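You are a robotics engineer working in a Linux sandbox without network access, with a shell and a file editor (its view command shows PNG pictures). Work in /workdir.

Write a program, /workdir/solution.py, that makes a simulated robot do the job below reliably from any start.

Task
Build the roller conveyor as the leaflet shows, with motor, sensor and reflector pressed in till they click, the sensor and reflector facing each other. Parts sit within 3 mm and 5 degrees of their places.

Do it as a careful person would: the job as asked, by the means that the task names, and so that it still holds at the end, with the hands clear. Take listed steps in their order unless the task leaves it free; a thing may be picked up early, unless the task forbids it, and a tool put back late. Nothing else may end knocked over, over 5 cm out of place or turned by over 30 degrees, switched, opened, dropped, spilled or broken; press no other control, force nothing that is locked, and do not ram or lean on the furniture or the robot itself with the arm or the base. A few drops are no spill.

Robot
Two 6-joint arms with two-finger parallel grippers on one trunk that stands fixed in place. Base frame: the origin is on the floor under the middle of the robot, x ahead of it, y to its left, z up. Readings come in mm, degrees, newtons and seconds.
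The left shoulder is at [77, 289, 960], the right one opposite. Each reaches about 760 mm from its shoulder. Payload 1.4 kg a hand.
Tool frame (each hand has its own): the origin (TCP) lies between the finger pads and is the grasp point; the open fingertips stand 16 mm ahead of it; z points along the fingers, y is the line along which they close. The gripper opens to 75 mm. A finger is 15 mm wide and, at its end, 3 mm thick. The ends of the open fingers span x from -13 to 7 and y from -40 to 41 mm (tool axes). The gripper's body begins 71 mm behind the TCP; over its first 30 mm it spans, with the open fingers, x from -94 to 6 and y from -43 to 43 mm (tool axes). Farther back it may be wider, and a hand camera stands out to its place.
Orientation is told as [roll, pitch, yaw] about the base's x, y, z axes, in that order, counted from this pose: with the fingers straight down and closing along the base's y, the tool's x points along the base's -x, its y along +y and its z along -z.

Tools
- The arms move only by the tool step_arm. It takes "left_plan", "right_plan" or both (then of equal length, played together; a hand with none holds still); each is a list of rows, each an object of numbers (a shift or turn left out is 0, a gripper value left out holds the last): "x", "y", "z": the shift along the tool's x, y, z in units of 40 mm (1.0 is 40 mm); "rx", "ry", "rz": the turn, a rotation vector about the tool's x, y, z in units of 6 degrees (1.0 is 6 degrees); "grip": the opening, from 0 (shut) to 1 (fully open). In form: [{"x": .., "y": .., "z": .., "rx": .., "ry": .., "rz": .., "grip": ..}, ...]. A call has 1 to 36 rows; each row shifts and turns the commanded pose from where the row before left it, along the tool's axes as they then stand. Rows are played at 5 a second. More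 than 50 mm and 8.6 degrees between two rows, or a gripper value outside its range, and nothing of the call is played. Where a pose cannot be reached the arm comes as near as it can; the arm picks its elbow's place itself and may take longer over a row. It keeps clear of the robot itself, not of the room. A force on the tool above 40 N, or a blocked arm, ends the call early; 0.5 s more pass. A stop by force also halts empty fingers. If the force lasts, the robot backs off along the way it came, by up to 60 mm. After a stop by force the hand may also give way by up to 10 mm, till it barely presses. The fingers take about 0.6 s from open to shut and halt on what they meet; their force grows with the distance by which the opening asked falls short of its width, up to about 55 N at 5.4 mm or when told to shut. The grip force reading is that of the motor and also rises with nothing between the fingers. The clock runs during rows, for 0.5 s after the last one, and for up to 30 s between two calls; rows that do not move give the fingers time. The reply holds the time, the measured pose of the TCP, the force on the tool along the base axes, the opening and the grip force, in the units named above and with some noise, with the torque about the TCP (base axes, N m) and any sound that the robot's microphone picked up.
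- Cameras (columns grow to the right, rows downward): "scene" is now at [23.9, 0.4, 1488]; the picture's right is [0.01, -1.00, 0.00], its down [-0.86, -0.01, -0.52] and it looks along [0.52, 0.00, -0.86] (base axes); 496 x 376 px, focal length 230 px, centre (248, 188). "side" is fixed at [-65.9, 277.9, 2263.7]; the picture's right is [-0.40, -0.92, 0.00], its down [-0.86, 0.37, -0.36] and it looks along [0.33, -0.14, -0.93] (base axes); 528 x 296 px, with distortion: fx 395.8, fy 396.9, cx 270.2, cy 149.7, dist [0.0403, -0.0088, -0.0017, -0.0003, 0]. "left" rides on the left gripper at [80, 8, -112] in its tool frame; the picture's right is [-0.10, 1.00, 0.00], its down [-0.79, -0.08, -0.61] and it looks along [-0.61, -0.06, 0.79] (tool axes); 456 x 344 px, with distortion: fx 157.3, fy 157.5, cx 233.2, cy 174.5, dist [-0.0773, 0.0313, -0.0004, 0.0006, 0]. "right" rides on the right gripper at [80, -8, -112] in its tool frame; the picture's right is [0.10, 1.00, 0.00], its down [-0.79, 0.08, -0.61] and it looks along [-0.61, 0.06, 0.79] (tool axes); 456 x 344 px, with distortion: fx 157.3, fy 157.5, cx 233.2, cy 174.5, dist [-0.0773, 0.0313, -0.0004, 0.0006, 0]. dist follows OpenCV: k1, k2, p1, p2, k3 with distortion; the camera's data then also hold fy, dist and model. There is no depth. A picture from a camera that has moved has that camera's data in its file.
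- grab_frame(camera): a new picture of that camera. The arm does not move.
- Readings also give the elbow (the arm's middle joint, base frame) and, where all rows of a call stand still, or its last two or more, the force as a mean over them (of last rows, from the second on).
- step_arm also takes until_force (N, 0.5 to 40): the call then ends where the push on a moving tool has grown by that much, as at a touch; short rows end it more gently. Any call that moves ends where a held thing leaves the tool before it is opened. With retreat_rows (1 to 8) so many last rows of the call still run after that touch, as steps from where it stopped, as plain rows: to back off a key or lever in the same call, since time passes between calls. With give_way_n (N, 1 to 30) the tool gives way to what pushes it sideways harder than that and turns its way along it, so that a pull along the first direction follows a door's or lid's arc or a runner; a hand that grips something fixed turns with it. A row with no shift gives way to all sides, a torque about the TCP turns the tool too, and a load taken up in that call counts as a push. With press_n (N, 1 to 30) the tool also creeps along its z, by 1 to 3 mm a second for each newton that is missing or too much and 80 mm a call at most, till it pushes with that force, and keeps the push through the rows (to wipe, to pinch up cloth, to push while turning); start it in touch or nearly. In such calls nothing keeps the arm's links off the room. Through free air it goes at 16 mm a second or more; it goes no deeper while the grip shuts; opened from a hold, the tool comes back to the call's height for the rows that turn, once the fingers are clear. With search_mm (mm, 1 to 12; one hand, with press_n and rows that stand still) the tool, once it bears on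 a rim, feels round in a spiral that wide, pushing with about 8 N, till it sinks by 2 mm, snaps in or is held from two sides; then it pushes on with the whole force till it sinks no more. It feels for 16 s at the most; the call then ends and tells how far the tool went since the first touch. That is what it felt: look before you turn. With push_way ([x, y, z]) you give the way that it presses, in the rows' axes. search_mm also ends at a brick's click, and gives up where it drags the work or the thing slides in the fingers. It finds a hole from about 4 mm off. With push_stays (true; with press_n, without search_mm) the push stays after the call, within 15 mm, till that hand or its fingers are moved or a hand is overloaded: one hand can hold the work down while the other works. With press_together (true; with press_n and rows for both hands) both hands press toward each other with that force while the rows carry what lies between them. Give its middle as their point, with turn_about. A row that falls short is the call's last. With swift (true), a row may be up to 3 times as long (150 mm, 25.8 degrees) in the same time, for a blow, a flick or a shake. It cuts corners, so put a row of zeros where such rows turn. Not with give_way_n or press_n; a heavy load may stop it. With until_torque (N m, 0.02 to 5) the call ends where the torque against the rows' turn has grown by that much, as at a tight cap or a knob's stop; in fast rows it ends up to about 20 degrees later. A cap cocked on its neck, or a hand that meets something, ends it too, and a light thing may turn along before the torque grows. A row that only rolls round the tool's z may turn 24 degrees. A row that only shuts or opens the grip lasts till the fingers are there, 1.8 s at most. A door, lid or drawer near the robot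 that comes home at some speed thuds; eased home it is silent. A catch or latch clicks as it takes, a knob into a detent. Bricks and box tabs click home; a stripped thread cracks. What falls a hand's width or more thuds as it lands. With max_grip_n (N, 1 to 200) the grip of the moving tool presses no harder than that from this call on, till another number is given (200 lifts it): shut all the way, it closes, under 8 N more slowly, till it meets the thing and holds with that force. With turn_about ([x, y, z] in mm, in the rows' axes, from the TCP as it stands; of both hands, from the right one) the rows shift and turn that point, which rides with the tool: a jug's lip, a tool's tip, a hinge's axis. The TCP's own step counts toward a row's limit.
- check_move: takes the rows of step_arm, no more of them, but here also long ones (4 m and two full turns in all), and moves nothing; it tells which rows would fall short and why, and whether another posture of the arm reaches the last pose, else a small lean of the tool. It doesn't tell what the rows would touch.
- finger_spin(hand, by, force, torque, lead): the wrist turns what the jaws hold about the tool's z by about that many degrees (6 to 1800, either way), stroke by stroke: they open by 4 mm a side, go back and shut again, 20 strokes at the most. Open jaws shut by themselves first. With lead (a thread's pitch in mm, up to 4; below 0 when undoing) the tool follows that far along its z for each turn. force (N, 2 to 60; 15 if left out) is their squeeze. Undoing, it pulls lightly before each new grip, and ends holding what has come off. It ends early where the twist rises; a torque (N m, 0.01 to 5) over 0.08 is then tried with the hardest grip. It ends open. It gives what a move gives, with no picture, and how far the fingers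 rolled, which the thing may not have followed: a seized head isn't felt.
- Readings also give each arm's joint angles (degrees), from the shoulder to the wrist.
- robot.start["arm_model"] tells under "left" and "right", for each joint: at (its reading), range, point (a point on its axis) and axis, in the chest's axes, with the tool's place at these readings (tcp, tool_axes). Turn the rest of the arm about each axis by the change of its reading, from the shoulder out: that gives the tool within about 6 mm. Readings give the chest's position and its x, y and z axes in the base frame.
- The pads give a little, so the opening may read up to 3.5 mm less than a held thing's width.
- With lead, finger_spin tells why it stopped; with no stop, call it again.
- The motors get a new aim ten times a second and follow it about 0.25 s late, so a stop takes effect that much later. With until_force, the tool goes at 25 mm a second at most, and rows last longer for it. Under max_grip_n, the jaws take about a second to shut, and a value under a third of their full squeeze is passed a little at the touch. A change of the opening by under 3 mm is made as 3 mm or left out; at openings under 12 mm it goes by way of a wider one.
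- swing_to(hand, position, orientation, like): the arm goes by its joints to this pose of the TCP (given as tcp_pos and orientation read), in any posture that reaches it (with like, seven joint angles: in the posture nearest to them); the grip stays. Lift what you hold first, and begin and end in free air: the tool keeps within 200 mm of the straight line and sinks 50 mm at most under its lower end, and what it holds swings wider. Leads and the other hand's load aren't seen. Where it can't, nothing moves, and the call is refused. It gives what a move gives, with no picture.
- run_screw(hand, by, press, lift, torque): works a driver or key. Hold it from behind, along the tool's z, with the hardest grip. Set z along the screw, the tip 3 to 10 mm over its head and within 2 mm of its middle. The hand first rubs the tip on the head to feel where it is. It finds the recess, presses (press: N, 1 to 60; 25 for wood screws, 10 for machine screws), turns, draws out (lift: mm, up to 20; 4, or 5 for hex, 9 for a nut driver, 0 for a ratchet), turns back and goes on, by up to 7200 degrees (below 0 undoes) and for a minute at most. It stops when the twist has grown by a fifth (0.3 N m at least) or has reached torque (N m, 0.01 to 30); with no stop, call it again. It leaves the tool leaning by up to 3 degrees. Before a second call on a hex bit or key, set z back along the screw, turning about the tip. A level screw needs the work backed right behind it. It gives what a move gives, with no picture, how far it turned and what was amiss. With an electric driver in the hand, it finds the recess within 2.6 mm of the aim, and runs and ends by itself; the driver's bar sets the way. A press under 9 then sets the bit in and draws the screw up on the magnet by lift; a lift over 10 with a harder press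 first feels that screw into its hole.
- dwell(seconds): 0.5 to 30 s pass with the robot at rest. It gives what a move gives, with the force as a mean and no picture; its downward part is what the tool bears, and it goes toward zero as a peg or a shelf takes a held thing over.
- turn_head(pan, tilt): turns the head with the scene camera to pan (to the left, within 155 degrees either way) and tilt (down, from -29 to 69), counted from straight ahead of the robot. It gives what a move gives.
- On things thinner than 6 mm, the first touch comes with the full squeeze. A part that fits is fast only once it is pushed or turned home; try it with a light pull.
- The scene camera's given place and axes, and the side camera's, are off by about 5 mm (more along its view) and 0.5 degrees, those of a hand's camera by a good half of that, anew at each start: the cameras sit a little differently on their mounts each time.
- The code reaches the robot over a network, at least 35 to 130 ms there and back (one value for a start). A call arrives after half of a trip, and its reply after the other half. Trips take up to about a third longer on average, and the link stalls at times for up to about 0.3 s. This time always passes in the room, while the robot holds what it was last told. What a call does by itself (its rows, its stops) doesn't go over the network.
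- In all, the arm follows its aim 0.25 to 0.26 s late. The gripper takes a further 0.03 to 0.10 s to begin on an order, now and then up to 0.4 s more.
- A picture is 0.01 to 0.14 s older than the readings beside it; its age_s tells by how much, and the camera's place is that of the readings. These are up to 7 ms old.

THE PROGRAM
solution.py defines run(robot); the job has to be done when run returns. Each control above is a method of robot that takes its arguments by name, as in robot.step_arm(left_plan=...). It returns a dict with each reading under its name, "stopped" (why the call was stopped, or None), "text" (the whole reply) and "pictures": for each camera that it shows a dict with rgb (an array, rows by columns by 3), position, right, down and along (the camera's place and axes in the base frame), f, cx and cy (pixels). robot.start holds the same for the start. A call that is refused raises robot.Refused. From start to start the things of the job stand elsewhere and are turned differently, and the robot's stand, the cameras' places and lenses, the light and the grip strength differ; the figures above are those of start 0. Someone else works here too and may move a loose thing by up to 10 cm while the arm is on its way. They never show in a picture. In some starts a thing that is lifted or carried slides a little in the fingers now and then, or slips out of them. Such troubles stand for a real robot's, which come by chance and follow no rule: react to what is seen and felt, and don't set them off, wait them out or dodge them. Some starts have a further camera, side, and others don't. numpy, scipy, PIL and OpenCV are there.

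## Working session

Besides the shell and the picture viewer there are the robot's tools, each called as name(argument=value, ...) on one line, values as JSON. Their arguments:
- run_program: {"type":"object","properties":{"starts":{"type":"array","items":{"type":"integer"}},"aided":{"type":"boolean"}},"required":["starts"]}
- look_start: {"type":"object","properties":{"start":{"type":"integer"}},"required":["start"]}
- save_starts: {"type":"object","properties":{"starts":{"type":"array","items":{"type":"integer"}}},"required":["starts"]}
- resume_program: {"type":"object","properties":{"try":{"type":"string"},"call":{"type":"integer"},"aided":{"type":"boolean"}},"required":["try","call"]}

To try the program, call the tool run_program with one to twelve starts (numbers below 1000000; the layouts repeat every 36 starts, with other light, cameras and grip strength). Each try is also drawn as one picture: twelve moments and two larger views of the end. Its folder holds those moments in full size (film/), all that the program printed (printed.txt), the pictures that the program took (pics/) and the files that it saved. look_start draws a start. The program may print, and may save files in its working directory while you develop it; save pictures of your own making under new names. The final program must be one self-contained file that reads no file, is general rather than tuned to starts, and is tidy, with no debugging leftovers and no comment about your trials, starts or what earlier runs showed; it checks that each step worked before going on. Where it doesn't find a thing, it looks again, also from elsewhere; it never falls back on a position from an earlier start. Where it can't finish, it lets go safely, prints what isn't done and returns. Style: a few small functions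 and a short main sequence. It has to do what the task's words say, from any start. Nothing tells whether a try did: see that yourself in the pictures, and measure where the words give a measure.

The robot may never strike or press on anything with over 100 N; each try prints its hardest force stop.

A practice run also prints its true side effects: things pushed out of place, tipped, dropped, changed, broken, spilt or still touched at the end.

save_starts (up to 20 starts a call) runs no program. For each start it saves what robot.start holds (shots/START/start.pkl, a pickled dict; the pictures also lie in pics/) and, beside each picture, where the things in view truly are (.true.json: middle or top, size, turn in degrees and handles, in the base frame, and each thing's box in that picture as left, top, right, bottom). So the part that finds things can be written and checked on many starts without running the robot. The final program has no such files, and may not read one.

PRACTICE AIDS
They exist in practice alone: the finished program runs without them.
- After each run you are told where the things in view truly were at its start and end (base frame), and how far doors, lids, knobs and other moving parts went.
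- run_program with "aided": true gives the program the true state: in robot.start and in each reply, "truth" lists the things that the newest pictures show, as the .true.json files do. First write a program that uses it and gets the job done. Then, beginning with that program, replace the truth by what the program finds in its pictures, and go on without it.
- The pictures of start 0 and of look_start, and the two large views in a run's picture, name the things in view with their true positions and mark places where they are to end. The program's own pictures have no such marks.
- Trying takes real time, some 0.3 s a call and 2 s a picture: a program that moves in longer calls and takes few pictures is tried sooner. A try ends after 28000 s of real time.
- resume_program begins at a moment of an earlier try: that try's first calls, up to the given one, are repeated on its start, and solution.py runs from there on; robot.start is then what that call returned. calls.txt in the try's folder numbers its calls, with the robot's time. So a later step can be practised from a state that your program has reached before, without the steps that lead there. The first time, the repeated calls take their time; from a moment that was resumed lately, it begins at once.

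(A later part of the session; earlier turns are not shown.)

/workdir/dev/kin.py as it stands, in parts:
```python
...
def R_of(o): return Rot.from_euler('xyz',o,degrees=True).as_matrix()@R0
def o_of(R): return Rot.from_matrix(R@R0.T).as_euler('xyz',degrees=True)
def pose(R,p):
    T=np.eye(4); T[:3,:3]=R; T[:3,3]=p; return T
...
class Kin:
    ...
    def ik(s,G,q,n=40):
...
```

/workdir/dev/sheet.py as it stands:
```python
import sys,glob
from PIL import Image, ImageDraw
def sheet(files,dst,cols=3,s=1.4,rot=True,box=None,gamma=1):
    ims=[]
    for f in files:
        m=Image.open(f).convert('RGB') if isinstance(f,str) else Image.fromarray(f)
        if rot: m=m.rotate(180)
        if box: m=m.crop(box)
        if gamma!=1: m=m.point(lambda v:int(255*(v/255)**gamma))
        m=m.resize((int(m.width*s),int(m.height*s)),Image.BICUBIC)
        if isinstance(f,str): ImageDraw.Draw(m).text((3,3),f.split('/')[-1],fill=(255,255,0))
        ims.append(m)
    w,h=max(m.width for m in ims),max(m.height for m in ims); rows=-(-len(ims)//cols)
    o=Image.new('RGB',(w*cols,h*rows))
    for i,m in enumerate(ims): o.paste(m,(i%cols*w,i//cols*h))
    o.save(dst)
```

```bash
cd /workdir; python3 - <<'E'
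import pickle,numpy as np
np.set_printoptions(precision=2,suppress=True,linewidth=200,formatter={'float':lambda x:'%6.2f'%x})
L=pickle.load(open('runs/007_start2/log.pkl','rb'))[:86]
q0=L[0]['qc']
for i,l in enumerate(L):
    if l['tag']=='dwell' and i>3: print('%5.2f'%(l['qc']-q0)[0],'step',L[i-1]['qm']-L[i-1]['qc'],'dwell',l['qm']-l['qc'],l['r']['left_force'])
    elif i<=3: print(l['tag'],l['qm']-l['qc'])
for f in ['2','4']:
  A=pickle.load(open(f'runs/007_start{f}/log.pkl','rb'))
  for b in range(3):
    L=A[b*86:b*86+86]
    E=np.array([l['qm']-l['qc'] for l in L[5::2]])
    print(L[0]['h'],L[0]['qc'],'\n  up',E[5:8].mean(0),'down',E[19:24].mean(0),'up',E[30:32].mean(0),'last',E[-1])
E
```

```text
swing [  0.60  -1.00   1.62  -0.05  -0.20  -3.20]
dwell [  0.19  -1.01   1.02  -0.09  -0.19  -0.61]
dwell [  0.17  -0.99   0.98  -0.06  -0.19  -0.53]
dwell [  0.17  -0.97   0.93  -0.04  -0.19  -0.53]
 0.25 step [  0.05  -1.30   0.84  -0.68  -0.55  -0.60] dwell [  0.03  -1.28   0.81  -0.66  -0.55  -0.52] [-2.8, 1.3, -1.0]
 0.50 step [ -0.08  -1.05   0.49  -0.39  -0.57  -0.48] dwell [ -0.06  -0.98   0.38  -0.31  -0.49  -0.26] [-5.2, 2.4, -0.1]
 0.75 step [ -0.27  -1.25   0.23  -0.72  -0.85  -0.52] dwell [ -0.28  -1.24   0.27  -0.54  -0.83  -0.53] [-4.0, 2.3, -0.4]
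 1.00 step [ -0.34  -1.52   0.09  -1.01  -0.94  -0.64] dwell [ -0.32  -1.48   0.06  -0.98  -0.85  -0.52] [-0.7, 0.1, 1.7]
 1.25 step [ -0.30  -1.29  -0.18  -0.78  -0.78  -0.55] dwell [ -0.29  -1.31  -0.09  -0.71  -0.74  -0.35] [-1.6, 1.4, 1.1]
 1.50 step [ -0.26  -1.38  -0.41  -0.84  -0.70  -0.66] dwell [ -0.24  -1.34  -0.38  -0.72  -0.57  -0.43] [-0.8, 0.6, 0.9]
 1.75 step [ -0.38  -1.37  -0.63  -0.58  -0.73  -0.43] dwell [ -0.33  -1.43  -0.52  -0.59  -0.64  -0.38] [0.7, 1.0, 2.3]
 2.00 step [ -0.26  -1.30  -0.72  -0.66  -0.78  -0.77] dwell [ -0.21  -1.33  -0.69  -0.58  -0.61  -0.61] [-0.3, 1.1, 1.3]
 1.75 step [ -0.01  -0.91  -0.59   0.08  -0.19  -0.17] dwell [  0.04  -0.83  -0.54   0.09  -0.15  -0.12] [-4.2, 2.4, 0.0]
 1.50 step [  0.11  -0.60  -0.27   0.49   0.18   0.29] dwell [  0.09  -0.59  -0.29   0.50   0.18   0.28] [-4.3, 2.6, -0.8]
 1.25 step [  0.20  -0.32  -0.08   0.83   0.59   0.33] dwell [  0.19  -0.33  -0.06   0.82   0.59   0.32] [-2.7, 1.1, 0.6]
 1.00 step [  0.26  -0.09   0.16   1.22   0.83   0.64] dwell [  0.27  -0.11   0.24   0.48   0.84   0.36] [0.6, -1.3, -0.8]
 0.75 step [  0.17   0.21   0.34   0.81   0.80   0.71] dwell [  0.13   0.22   0.30   0.77   0.74   0.37] [-3.4, 1.9, -0.9]
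 0.50 step [  0.35   0.39   0.62   0.88   0.89   0.43] dwell [  0.29   0.44   0.49   0.92   0.80   0.37] [-4.0, 1.8, -1.4]
 0.25 step [  0.39   0.70   0.66   1.06   1.06   0.82] dwell [  0.34   0.64   0.56   0.81   0.93   0.38] [-2.7, 1.3, -2.2]
 0.00 step [  0.30   0.90   0.80   0.89   0.74   0.78] dwell [  0.32   0.88   0.73   0.73   0.64   0.51] [-2.5, 0.6, -1.2]
-0.25 step [  0.39   1.12   0.95   0.87   1.00   0.53] dwell [  0.35   1.06   0.95   0.79   0.95   0.49] [-2.3, 0.4, -2.1]
-0.50 step [  0.45   1.37   1.00   0.87   1.15   0.55] dwell [  0.30   1.35   0.82   0.65   0.89   0.50] [0.9, -0.9, -2.2]
-0.75 step [  0.41   1.59   1.06   0.83   1.09   0.66] dwell [  0.41   1.60   0.98   0.77   1.04   0.56] [-0.9, 0.0, -2.6]
-1.00 step [  0.22   1.62   0.95   0.87   0.82   0.53] dwell [  0.24   1.57   0.88   0.74   0.70   0.45] [0.6, -0.8, -1.8]
-1.25 step [  0.31   1.56   1.21   0.78   0.90   0.57] dwell [  0.31   1.56   1.05   0.73   0.88   0.56] [-0.5, -0.1, -3.2]
-1.50 step [  0.48   1.79   0.51   1.07   1.08   0.78] dwell [  0.34   1.80   0.47   1.08   0.66   0.45] [0.0, -1.2, -2.5]
-1.75 step [  0.28   1.83   0.79   1.01   0.87   0.53] dwell [  0.32   1.76   0.83   0.82   0.84   0.57] [0.5, -0.9, -2.1]
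-2.00 step [  0.35   1.86   0.79   0.90   0.88   0.65] dwell [  0.25   1.88   0.60   0.92   0.71   0.45] [1.4, -1.0, -2.8]
-1.75 step [  0.04   1.62   0.32   0.35   0.24  -0.02] dwell [  0.05   1.63   0.29   0.38   0.24  -0.00] [0.0, -0.1, -2.5]
-1.50 step [ -0.15   1.25   0.25  -0.29  -0.23  -0.56] dwell [ -0.13   1.27   0.20  -0.26  -0.23  -0.53] [5.0, -1.1, -0.7]
-1.25 step [ -0.20   1.02  -0.09  -0.62  -0.65  -0.85] dwell [ -0.19   1.02  -0.08  -0.63  -0.64  -0.75] [3.4, -1.0, -0.4]
-1.00 step [ -0.36   0.68  -0.12  -1.05  -0.74  -0.57] dwell [ -0.30   0.73  -0.19  -0.90  -0.68  -0.61] [2.7, -0.3, 1.0]
-0.75 step [ -0.39   0.60  -0.67  -0.28  -0.68  -0.74] dwell [ -0.39   0.57  -0.63  -0.29  -0.68  -0.74] [2.9, -0.1, 0.8]
-0.50 step [ -0.39   0.34  -0.85  -0.40  -0.80  -0.90] dwell [ -0.36   0.32  -0.82  -0.38  -0.70  -0.76] [2.4, -1.0, 1.1]
-0.25 step [ -0.34   0.01  -0.85  -0.56  -0.72  -0.80] dwell [ -0.31   0.13  -1.02  -0.03  -0.57  -0.46] [1.8, 0.1, 0.7]
 0.00 step [ -0.46  -0.27  -0.74  -0.65  -0.95  -0.67] dwell [ -0.34  -0.20  -0.85  -0.47  -0.58  -0.64] [3.3, -0.6, 0.8]
 2.00 step [ -0.21  -1.20  -0.64  -1.12  -1.29  -1.12] dwell [ -0.14  -1.18  -0.47  -0.85  -0.66  -0.54] [1.5, 0.3, 0.9]
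-2.00 step [  0.27   1.77   0.88   1.36   1.71   1.26] dwell [  0.20   1.23   0.98   0.30   0.90   0.37] [2.8, -0.2, -0.9]
 1.50 step [ -0.27  -1.24  -0.29  -1.37  -1.21  -1.18] dwell [ -0.26  -1.27   0.00  -1.08  -0.62  -0.36] [0.8, 0.1, 1.4]
-1.50 step [  0.03   1.74   1.38   1.16   1.51   1.13] dwell [  0.00   1.34   1.49  -0.11   0.67   0.40] [2.1, -1.1, -2.2]
 1.00 step [ -0.13  -1.11  -0.40  -1.60  -1.18  -1.23] dwell [ -0.08  -1.00  -0.38  -0.86  -0.48  -0.57] [0.3, -0.2, 1.5]
-1.00 step [  0.29   0.88   1.58   0.80   1.22   1.19] dwell [  0.25   0.90   1.52   0.10   0.64   0.66] [-0.8, 0.4, -2.7]
 0.50 step [ -0.44  -0.53   0.01  -1.30  -1.08  -1.14] dwell [ -0.26  -0.42  -0.12  -0.45  -0.66  -0.67] [-1.7, 1.4, -0.7]
-0.50 step [  0.41   0.46   0.93   1.19   1.09   0.91] dwell [  0.38   0.41   0.88   0.60   0.72   0.58] [-1.4, -0.1, -0.8]
 0.00 step [  0.05  -0.07   0.37  -0.34  -0.09  -0.35] dwell [  0.04  -0.04   0.37  -0.36  -0.09  -0.36] [-2.0, 1.2, -0.7]
left [ 22.34  41.79  65.75  72.47  90.00  22.34] 
  up [ -0.26  -1.37  -0.53  -0.63  -0.61  -0.48] down [  0.29   1.71   0.77   0.86   0.76   0.50] up [ -0.32  -0.04  -0.94  -0.25  -0.58  -0.55] last [  0.04  -0.04   0.37  -0.36  -0.09  -0.36]
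left [  0.93  48.04  65.91  48.72 100.12  29.38] 
  up [ -0.30  -1.26  -0.87  -0.65  -0.89  -0.47] down [  0.31   1.76   0.80   0.89   0.78   0.62] up [ -0.28  -0.13  -0.61  -0.92  -0.72  -0.60] last [  0.11   0.12  -0.42   0.29   0.20  -0.09]
right [ 26.74  28.45  82.57  68.98  90.00 -13.26] 
  up [ -0.46  -1.15  -0.54  -0.70  -0.73  -0.58] down [  0.35   1.50   0.86   0.62   0.63   0.41] up [ -0.47  -0.51  -0.62  -0.59  -0.77  -0.53] last [ -0.23  -0.05   0.09  -0.49  -0.22  -0.73]
left [ 22.34  41.73  65.84  72.43  90.00  22.33] 
  up [ -0.31  -1.19  -0.45  -0.54  -0.80  -0.54] down [  0.32   1.53   0.62   0.66   0.79   0.66] up [ -0.29  -0.10  -0.53  -0.48  -0.73  -0.72] last [ -0.00   0.05  -0.40  -0.33  -0.05  -0.40]
left [  0.92  47.99  65.99  48.68 100.12  29.37] 
  up [ -0.29  -1.30  -0.37  -0.64  -0.74  -0.70] down [  0.34   1.57   0.55   0.74   0.77   0.60] up [ -0.28  -0.04  -0.31  -0.40  -0.66  -0.63] last [  0.00  -0.20   0.19  -0.20  -0.15  -0.13]
right [ 26.76  28.47  82.54  68.98  90.00 -13.24] 
  up [ -0.34  -1.10  -0.59  -0.64  -0.63  -0.49] down [  0.32   1.59   0.81   0.64   0.56   0.33] up [ -0.36  -0.30  -0.43  -0.54  -0.50  -0.43] last [  0.06   0.05  -0.01  -0.31  -0.17  -0.44]
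```

```bash
cd /workdir
cat > solution.py <<'E'
import sys; sys.path.insert(0,'/workdir/dev')
from kin import *
import pickle,time
def run(robot):
    log=[]; t0=time.time()
    K={h:Kin(robot.start,h) for h in('left','right')}
    for h,s in(('left',1),('right',-1)):
        robot.step_arm(**{h+'_plan':[{'grip':0}]})
        robot.swing_to(hand=h,position=[200,560*s,960],orientation=[0,0,60*s])
    things=robot.grab_frame(camera='scene')['truth']
    seen=set()
    for t in things:
        n=t['name']; c=np.array(t['centre'])
        if n in('roller cradle','post stand','conveyor leaflet'): continue
        if n=='steel roller' and (n,c[2]) in seen: continue
        seen.add((n,c[2]))
        h='left' if c[1]>0 else 'right'; k=K[h]; base=np.array([60,300 if h=='left' else -300])
        yaw=np.radians(t['yaw']); ex=np.array([np.cos(yaw),np.sin(yaw),0]); ey=np.array([-ex[1],ex[0],0])
        top=t['foot_top_z'][1]
        if n=='conveyor bed': pts=[c+ex*a+ey*b for a,b in[(-80,0),(45,85),(45,-85),(-80,-65)]]; views=[(0,0,135),(0,-35,115),(70,-35,115),(-70,-35,115)]
        elif n=='side frame': pts=[c+ex*a+[0,0,15] for a in(-80,0)]; views=[(0,0,175),(0,-40,140),(70,-40,140),(-70,-40,140)]
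        elif n in('light sensor','reflector'): pts=[c+[0,0,30]]; views=[(0,0,170),(0,-45,130),(70,-45,130),(-70,-45,130)]
        else: pts=[c]; views=[(0,0,175),(0,-45,135),(70,-45,135),(-70,-45,135)]
        if np.linalg.norm(c[:2]-base)>570: continue
        for p in pts:
            az=np.degrees(np.arctan2(*(p[:2]-base)[::-1]))
            for a,pit,d in views:
                R=R_of([0,pit,az+a]); tcp=p-R@(np.array([80,0,-112])+d*np.array([-.1,0,1]))
                tcp[2]=max(tcp[2],top+28 if n!='conveyor bed' else 785)
                q,e=k.ik(pose(R,tcp),[-az if h=='left' else az,30,70,70,90,0])
                if e>1: continue
                try:
                    robot.swing_to(hand=h,position=(tcp+[0,0,50]).tolist(),orientation=o_of(R).tolist())
                    v=R.T@np.array([0,0,-25])/40; row=dict(zip('xyz',v.tolist()))
                    robot.step_arm(**{h+'_plan':[row,row,{}]})
                    r=robot.grab_frame(camera=h)
                    r2=robot.step_arm(**{h+'_plan':[{a:-2*b for a,b in row.items()}]})
                    log.append(dict(name=n,h=h,pic=r['pictures'][h],truth=r['truth'],view=(a,pit)))
                except robot.Refused as e: print('refused',n,a,pit,e)
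        robot.swing_to(hand=h,position=[200,560*np.sign(base[1]),960],orientation=[0,0,60*np.sign(base[1])])
    pickle.dump(log,open('log.pkl','wb')); print(len(log),time.time()-t0)
E
```

```text
(no output)
```

run_program(starts=[0,3,34,13], aided=true)

```text
start 0: the program ran to its end; ended at 194 s after 215 calls; force stops 0; side effects: none; picture: runs/008_start0/film.png
truly, at the start (base frame, mm): conveyor bed middle [445.0, -1.0, 752.0], turned -85.0 degrees; side frame middle [452.0, 310.0, 775.0], turned -82.0 degrees; guide rail middle [287.0, 340.0, 748.0], turned 55.0 degrees; side frame middle [644.0, 374.0, 775.0], turned 116.0 degrees; guide rail middle [385.0, 346.0, 748.0], turned -90.0 degrees; drive roller middle [475.0, -486.0, 751.0], turned 98.0 degrees; steel roller middle [258.0, -290.0, 751.0], turned -180.0 degrees; steel roller middle [286.0, -128.0, 751.0], turned 167.0 degrees; steel roller middle [373.0, -249.0, 759.0], turned -90.0 degrees; steel roller middle [571.0, -265.0, 751.0], turned 166.0 degrees; end stop middle [385.0, -441.0, 770.0], turned -96.0 degrees; gear motor middle [641.0, -377.0, 754.0], turned -37.0 degrees; light sensor middle [493.0, -261.0, 800.0], turned -83.0 degrees; reflector middle [500.0, -325.0, 800.0], turned -83.0 degrees; roller cradle middle [373.0, -292.0, 746.0], turned -90.0 degrees; post stand middle [496.0, -293.0, 749.0], turned -83.0 degrees
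truly, at the end (base frame, mm): conveyor bed middle [445.0, -1.0, 752.0], turned -85.0 degrees; side frame middle [452.0, 310.0, 775.0], turned -82.0 degrees; guide rail middle [287.0, 340.0, 748.0], turned 55.0 degrees; side frame middle [644.0, 374.0, 775.0], turned 116.0 degrees; guide rail middle [385.0, 346.0, 748.0], turned -90.0 degrees; drive roller middle [475.0, -486.0, 751.0], turned 98.0 degrees; steel roller middle [258.0, -290.0, 751.0], turned -180.0 degrees; steel roller middle [286.0, -128.0, 751.0], turned 167.0 degrees; steel roller middle [373.0, -249.0, 759.0], turned -90.0 degrees; steel roller middle [571.0, -265.0, 751.0], turned 166.0 degrees; end stop middle [385.0, -441.0, 770.0], turned -96.0 degrees; gear motor middle [641.0, -377.0, 754.0], turned -37.0 degrees; light sensor middle [493.0, -261.0, 800.0], turned -83.0 degrees; reflector middle [500.0, -325.0, 800.0], turned -83.0 degrees; roller cradle middle [373.0, -292.0, 746.0], turned -90.0 degrees
50 214.59723615646362

start 3: the program ran to its end; ended at 184 s after 208 calls; force stops 0; side effects: none; picture: runs/008_start3/film.png
truly, at the start (base frame, mm): conveyor bed middle [438.0, 58.0, 752.0], turned -89.0 degrees; side frame middle [426.0, 386.0, 775.0], turned -93.0 degrees; guide rail middle [464.0, 234.0, 748.0], turned 3.0 degrees; side frame middle [695.0, 440.0, 775.0], turned 142.0 degrees; guide rail middle [294.0, 328.0, 748.0], turned -66.0 degrees; drive roller middle [378.0, -270.0, 759.0], turned -88.0 degrees; steel roller middle [335.0, -402.0, 751.0], turned -70.0 degrees; steel roller middle [266.0, 169.0, 751.0], turned -140.0 degrees; steel roller middle [276.0, -167.0, 751.0], turned 162.0 degrees; steel roller middle [530.0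, -447.0, 751.0], turned -131.0 degrees; end stop middle [623.0, -333.0, 770.0], turned -68.0 degrees; gear motor middle [282.0, -24.0, 754.0], turned -11.0 degrees; light sensor middle [526.0, -222.0, 800.0], turned -95.0 degrees; reflector middle [519.0, -287.0, 800.0], turned -95.0 degrees; roller cradle middle [377.0, -224.0, 746.0], turned -88.0 degrees; post stand middle [522.0, -255.0, 749.0], turned -95.0 degrees
truly, at the end (base frame, mm): conveyor bed middle [438.0, 58.0, 752.0], turned -89.0 degrees; side frame middle [426.0, 386.0, 775.0], turned -93.0 degrees; guide rail middle [464.0, 234.0, 748.0], turned 3.0 degrees; side frame middle [695.0, 440.0, 775.0], turned 142.0 degrees; guide rail middle [294.0, 328.0, 748.0], turned -66.0 degrees; drive roller middle [378.0, -270.0, 759.0], turned -88.0 degrees; steel roller middle [335.0, -402.0, 751.0], turned -70.0 degrees; steel roller middle [266.0, 169.0, 751.0], turned -140.0 degrees; steel roller middle [276.0, -167.0, 751.0], turned 162.0 degrees; steel roller middle [530.0, -447.0, 751.0], turned -131.0 degrees; end stop middle [623.0, -333.0, 770.0], turned -68.0 degrees; gear motor middle [282.0, -24.0, 754.0], turned -11.0 degrees; light sensor middle [526.0, -222.0, 800.0], turned -95.0 degrees; reflector middle [519.0, -287.0, 800.0], turned -95.0 degrees; roller cradle middle [377.0, -224.0, 746.0], turned -88.0 degrees
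refused conveyor bed 70 -35 it found no way there; nothing moved
refused conveyor bed -70 -35 it found no way there; nothing moved
refused side frame 0 0 it found no way there; nothing moved
refused end stop 70 -45 it found no way there; nothing moved
refused end stop -70 -45 it found no way there; nothing moved
47 202.37531566619873

start 34: the program ran to its end; ended at 208 s after 235 calls; force stops 0; side effects: none; picture: runs/008_start34/film.png
truly, at the start (base frame, mm): conveyor bed middle [389.0, -1.0, 752.0], turned 159.0 degrees; side frame middle [422.0, 292.0, 775.0], turned -92.0 degrees; guide rail middle [281.0, 438.0, 748.0], turned 123.0 degrees; side frame middle [557.0, 336.0, 775.0], turned 137.0 degrees; guide rail middle [375.0, 301.0, 748.0], turned -91.0 degrees; drive roller middle [347.0, -331.0, 759.0], turned -89.0 degrees; steel roller middle [496.0, -499.0, 751.0], turned -61.0 degrees; steel roller middle [247.0, -286.0, 751.0], turned -20.0 degrees; steel roller middle [345.0, -243.0, 759.0], turned -89.0 degrees; steel roller middle [373.0, -484.0, 751.0], turned 79.0 degrees; end stop middle [565.0, -421.0, 770.0], turned -88.0 degrees; gear motor middle [552.0, -180.0, 757.0], turned -89.0 degrees; light sensor middle [578.0, -278.0, 800.0], turned -66.0 degrees; reflector middle [604.0, -338.0, 800.0], turned -66.0 degrees; roller cradle middle [346.0, -286.0, 746.0], turned -89.0 degrees; post stand middle [591.0, -308.0, 749.0], turned -66.0 degrees
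truly, at the end (base frame, mm): conveyor bed middle [389.0, -1.0, 752.0], turned 159.0 degrees; side frame middle [422.0, 292.0, 775.0], turned -92.0 degrees; guide rail middle [281.0, 438.0, 748.0], turned 123.0 degrees; side frame middle [557.0, 336.0, 775.0], turned 137.0 degrees; guide rail middle [375.0, 301.0, 748.0], turned -91.0 degrees; drive roller middle [347.0, -331.0, 759.0], turned -89.0 degrees; steel roller middle [496.0, -499.0, 751.0], turned -61.0 degrees; steel roller middle [247.0, -286.0, 751.0], turned -20.0 degrees; steel roller middle [345.0, -243.0, 759.0], turned -89.0 degrees; steel roller middle [373.0, -484.0, 751.0], turned 79.0 degrees; end stop middle [565.0, -421.0, 770.0], turned -88.0 degrees; gear motor middle [552.0, -180.0, 757.0], turned -89.0 degrees; light sensor middle [584.0, -297.0, 799.0], turned -65.0 degrees; reflector middle [604.0, -338.0, 800.0], turned -65.0 degrees; roller cradle middle [346.0, -286.0, 746.0], turned -89.0 degrees
refused reflector 70 -45 it found no way there; nothing moved
refused reflector -70 -45 it found no way there; nothing moved
54 228.5415587425232

start 13: the program ran to its end; ended at 173 s after 200 calls; force stops 0; side effects: none; picture: runs/008_start13/film.png
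truly, at the start (base frame, mm): conveyor bed middle [274.0, 180.0, 752.0], turned -93.0 degrees; side frame middle [390.0, 471.0, 775.0], turned -86.0 degrees; guide rail middle [284.0, 453.0, 748.0], turned 72.0 degrees; side frame middle [596.0, 495.0, 775.0], turned -170.0 degrees; guide rail middle [211.0, 534.0, 748.0], turned 94.0 degrees; drive roller middle [221.0, -46.0, 751.0], turned 163.0 degrees; steel roller middle [634.0, -211.0, 751.0], turned -103.0 degrees; steel roller middle [322.0, -346.0, 751.0], turned 60.0 degrees; steel roller middle [504.0, 22.0, 751.0], turned 47.0 degrees; steel roller middle [628.0, -127.0, 751.0], turned 76.0 degrees; end stop middle [496.0, -281.0, 770.0], turned -113.0 degrees; gear motor middle [480.0, 130.0, 754.0], turned -53.0 degrees; light sensor middle [466.0, -112.0, 800.0], turned -99.0 degrees; reflector middle [455.0, -176.0, 800.0], turned -99.0 degrees; roller cradle middle [315.0, -145.0, 746.0], turned -90.0 degrees; conveyor leaflet middle [670.0, 151.0, 873.0], turned -92.0 degrees
truly, at the end (base frame, mm): conveyor bed middle [274.0, 180.0, 752.0], turned -93.0 degrees; side frame middle [390.0, 471.0, 775.0], turned -86.0 degrees; guide rail middle [284.0, 453.0, 748.0], turned 72.0 degrees; side frame middle [596.0, 495.0, 775.0], turned -170.0 degrees; guide rail middle [211.0, 534.0, 748.0], turned 94.0 degrees; drive roller middle [221.0, -46.0, 751.0], turned 163.0 degrees; steel roller middle [634.0, -211.0, 751.0], turned -103.0 degrees; steel roller middle [322.0, -346.0, 751.0], turned 60.0 degrees; steel roller middle [504.0, 22.0, 751.0], turned 47.0 degrees; steel roller middle [628.0, -127.0, 751.0], turned 76.0 degrees; end stop middle [496.0, -281.0, 770.0], turned -113.0 degrees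; gear motor middle [480.0, 130.0, 754.0], turned -53.0 degrees; light sensor middle [466.0, -112.0, 800.0], turned -99.0 degrees; reflector middle [455.0, -176.0, 800.0], turned -99.0 degrees
refused conveyor bed -70 -35 it found no way there; nothing moved
refused side frame 0 0 it found no way there; nothing moved
46 190.61910367012024
```

```bash
cd /workdir; tail -n 3 runs/008*/printed.txt
```

```text
==> runs/008_start0/printed.txt <==
50 214.59723615646362

==> runs/008_start13/printed.txt <==
refused conveyor bed -70 -35 it found no way there; nothing moved
refused side frame 0 0 it found no way there; nothing moved
46 190.61910367012024

==> runs/008_start3/printed.txt <==
refused end stop 70 -45 it found no way there; nothing moved
refused end stop -70 -45 it found no way there; nothing moved
47 202.37531566619873

==> runs/008_start34/printed.txt <==
refused reflector 70 -45 it found no way there; nothing moved
refused reflector -70 -45 it found no way there; nothing moved
54 228.5415587425232
```

```bash
cd /workdir; cat > dev/close.py <<'E'
import sys,pickle,numpy as np,cv2
sys.path.insert(0,'/workdir/dev')
from sheet import sheet
def load(runs,name):
    out=[]
    for r in runs:
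        out+=[dict(l,run=r) for l in pickle.load(open(f'/workdir/runs/{r}/log.pkl','rb')) if l['name']==name]
    return out
RUNS=['008_start0','008_start3','008_start34','008_start13']
E
python3 - <<'E'
import sys; sys.path.insert(0,'dev')
from close import *
L=load(RUNS[:1],'conveyor bed'); print(len(L))
sheet([l['pic']['rgb'] for l in L][:12],'view/a.png',3,2.2,box=(90,170,380,344),gamma=.6)
L=load(RUNS[:3],'side frame'); print(len(L))
sheet([l['pic']['rgb'] for l in L][:12],'view/b.png',3,1.45,box=(0,130,456,344),gamma=.8)
E
```

```text
13
27
```

View /workdir/view/a.png

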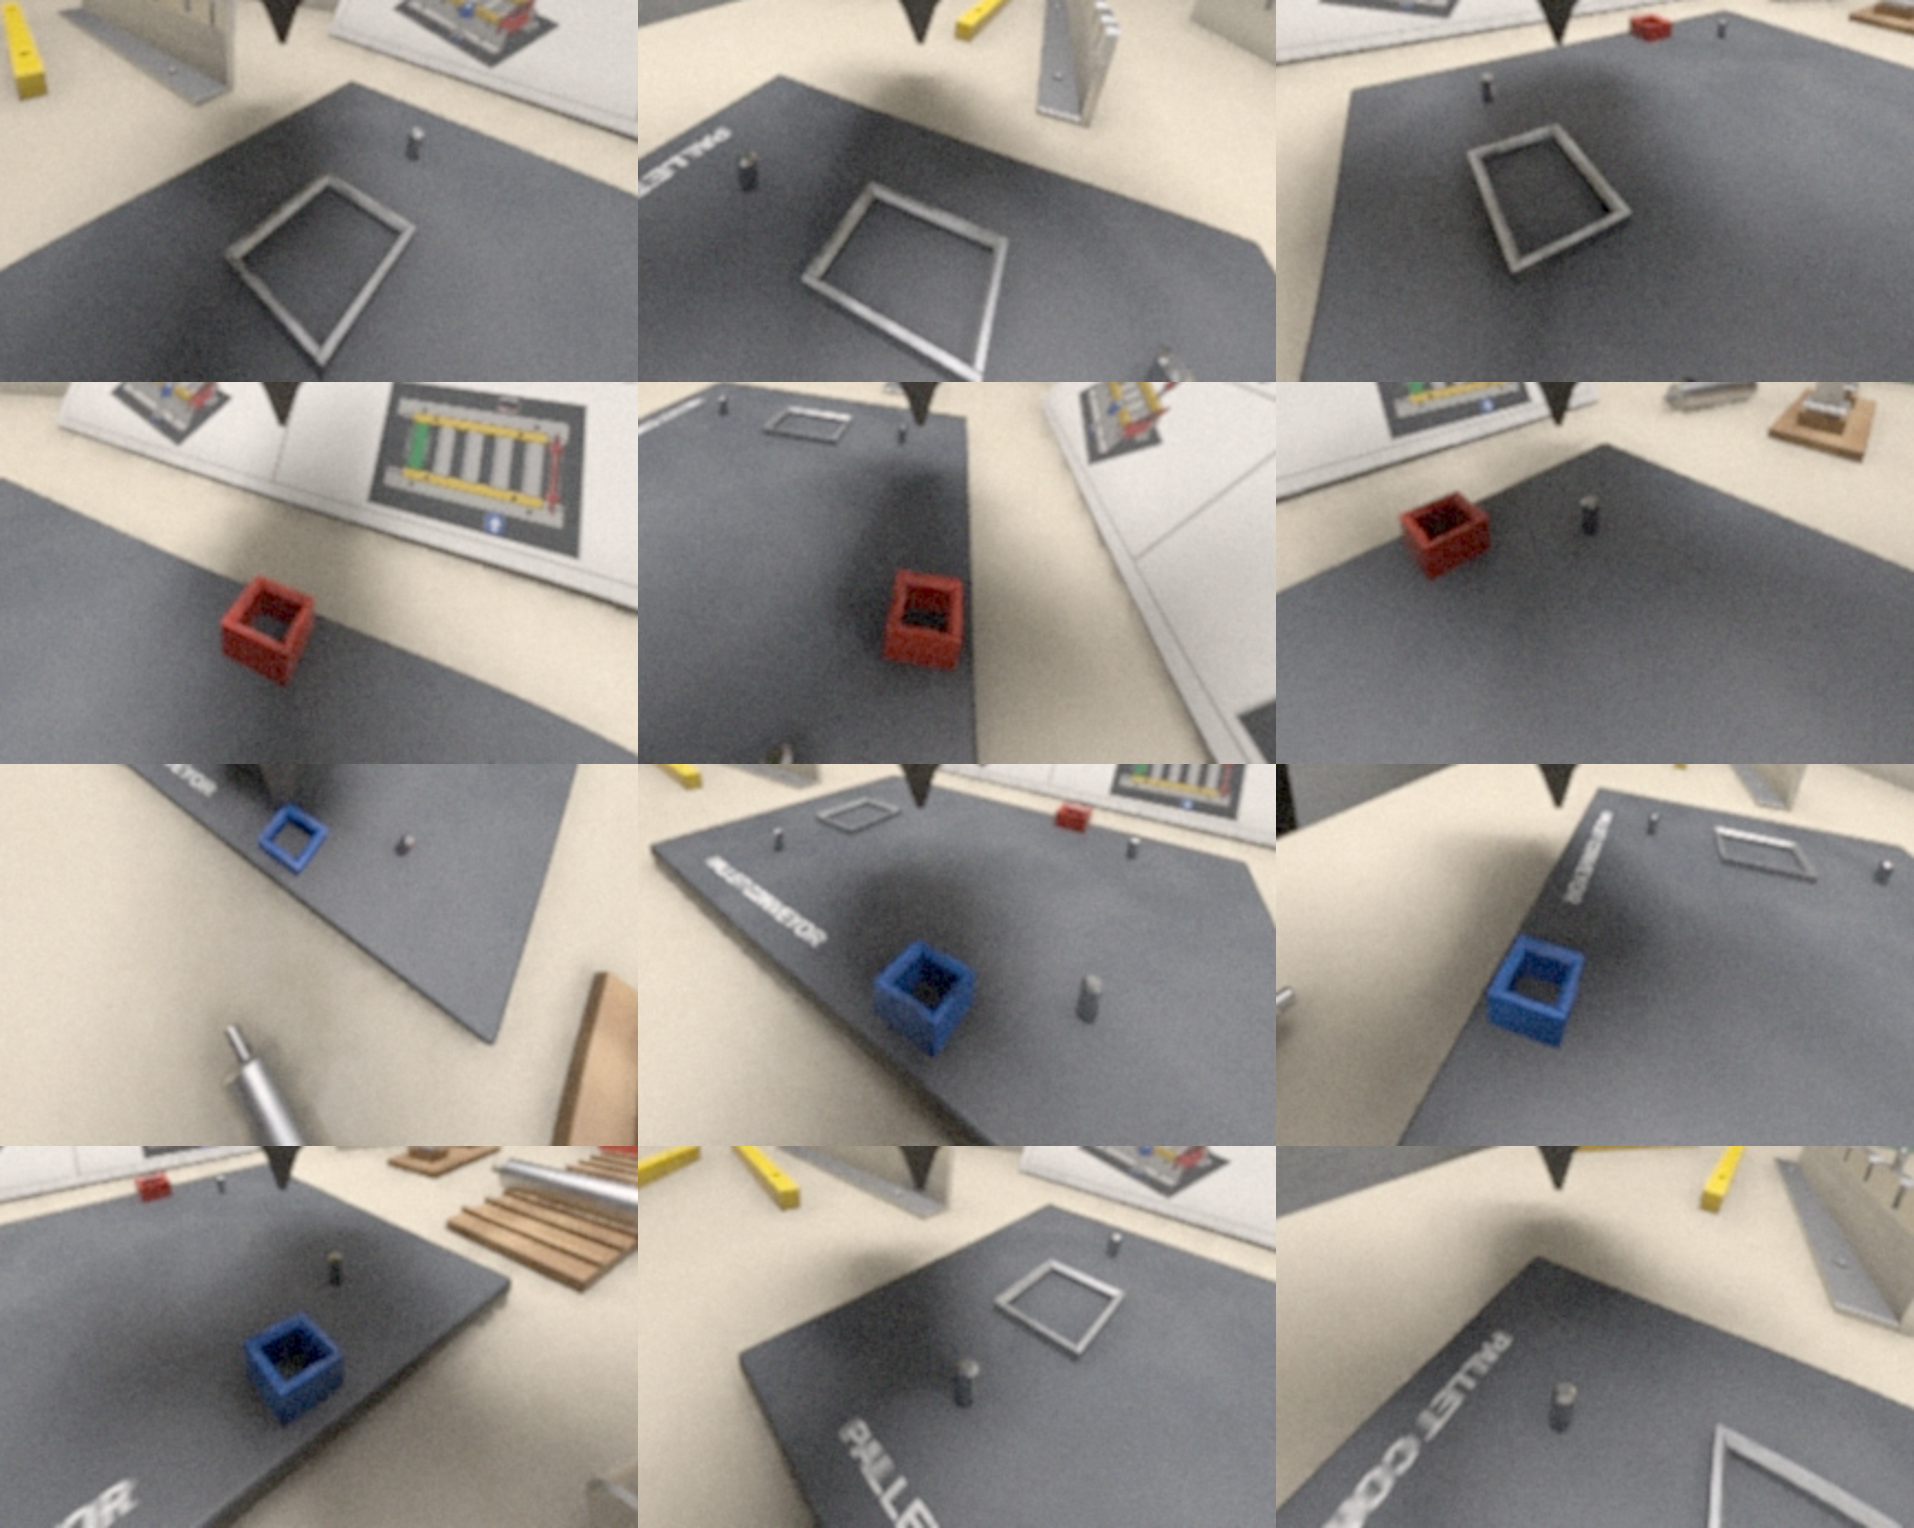

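View /workdir/view/b.png

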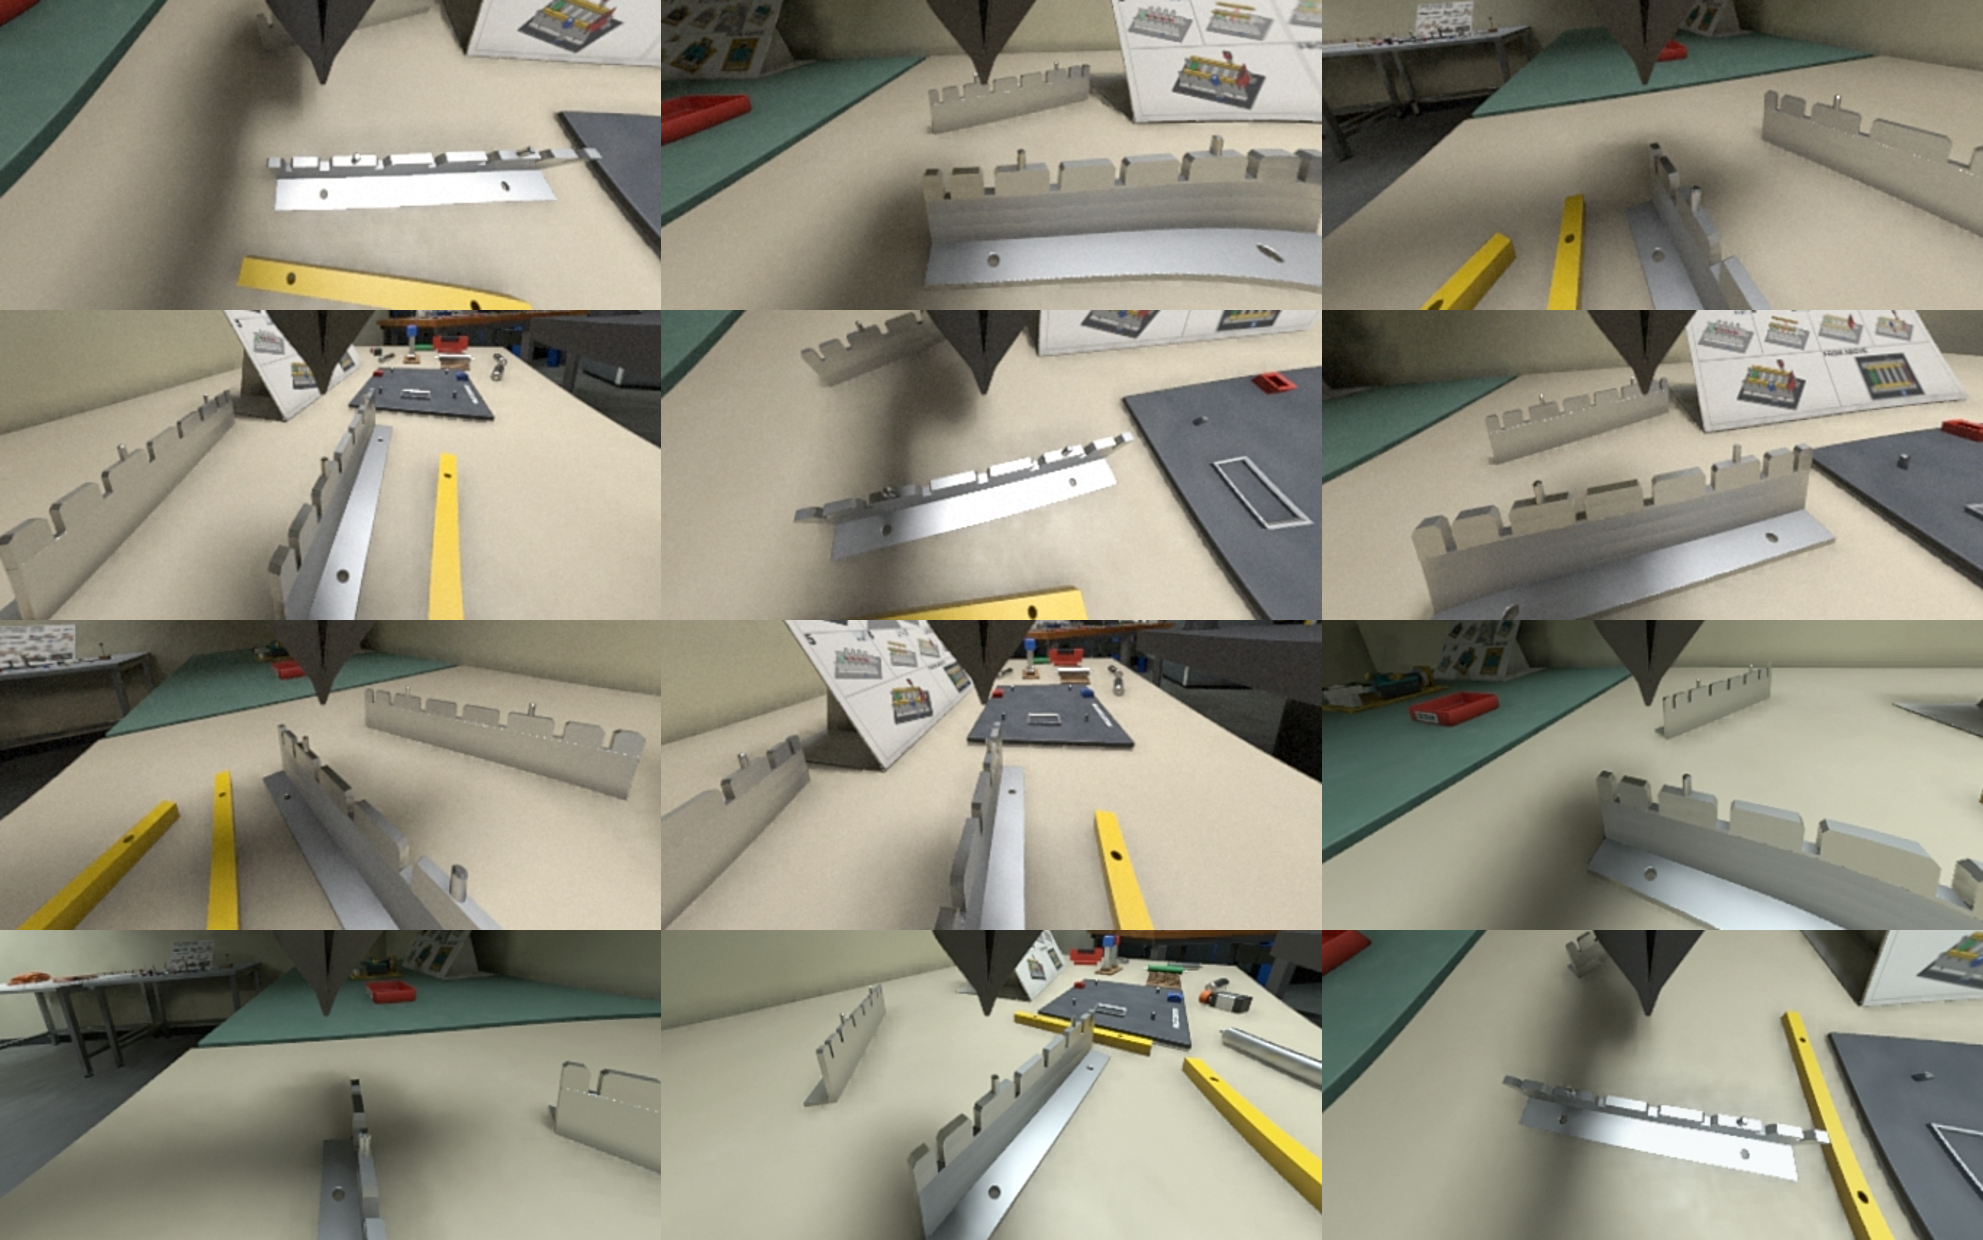

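```bash
cd /workdir; python3 - <<'E'
import sys; sys.path.insert(0,'dev')
from close import *
def crop(l,name,w=130,h=110):
    p=l['pic']; T=[t for t in l['truth'] if t['name']==name]
    best=None
    for t in T:
        d=np.array(t['centre'])-p['position']; 
        if best is None or np.linalg.norm(d)<np.linalg.norm(best): best=d
    d=best; u=p['cx']+p['f']*(d@p['right'])/(d@p['along']); v=p['cy']+p['f']*(d@p['down'])/(d@p['along'])
    u=int(np.clip(u,w/2,456-w/2)); v=int(np.clip(v,h/2,344-h/2))
    return p['rgb'][v-h//2:v+h//2,u-w//2:u+w//2].copy()
ims=[crop(l,'gear motor') for l in load(RUNS,'gear motor')]
print(len(ims))
ims+=[crop(l,'end stop',170,130)[::1] for l in load(RUNS,'end stop')]
ims=[cv2.resize(m,(130*3,110*3),interpolation=cv2.INTER_CUBIC) for m in ims]
sheet(ims[:20],'view/a.png',5,1,gamma=.7)
ims=[crop(l,n,150,150) for n in ['light sensor','reflector'] for l in load(RUNS,n)]
print(len(ims))
ims=ims[:8]+ims[-8:]+[crop(l,'drive roller',150,150) for l in load(RUNS,'drive roller')][2:10]
sheet(ims,'view/b.png',6,2.2,gamma=.7)
E
```

```text
10
22
```

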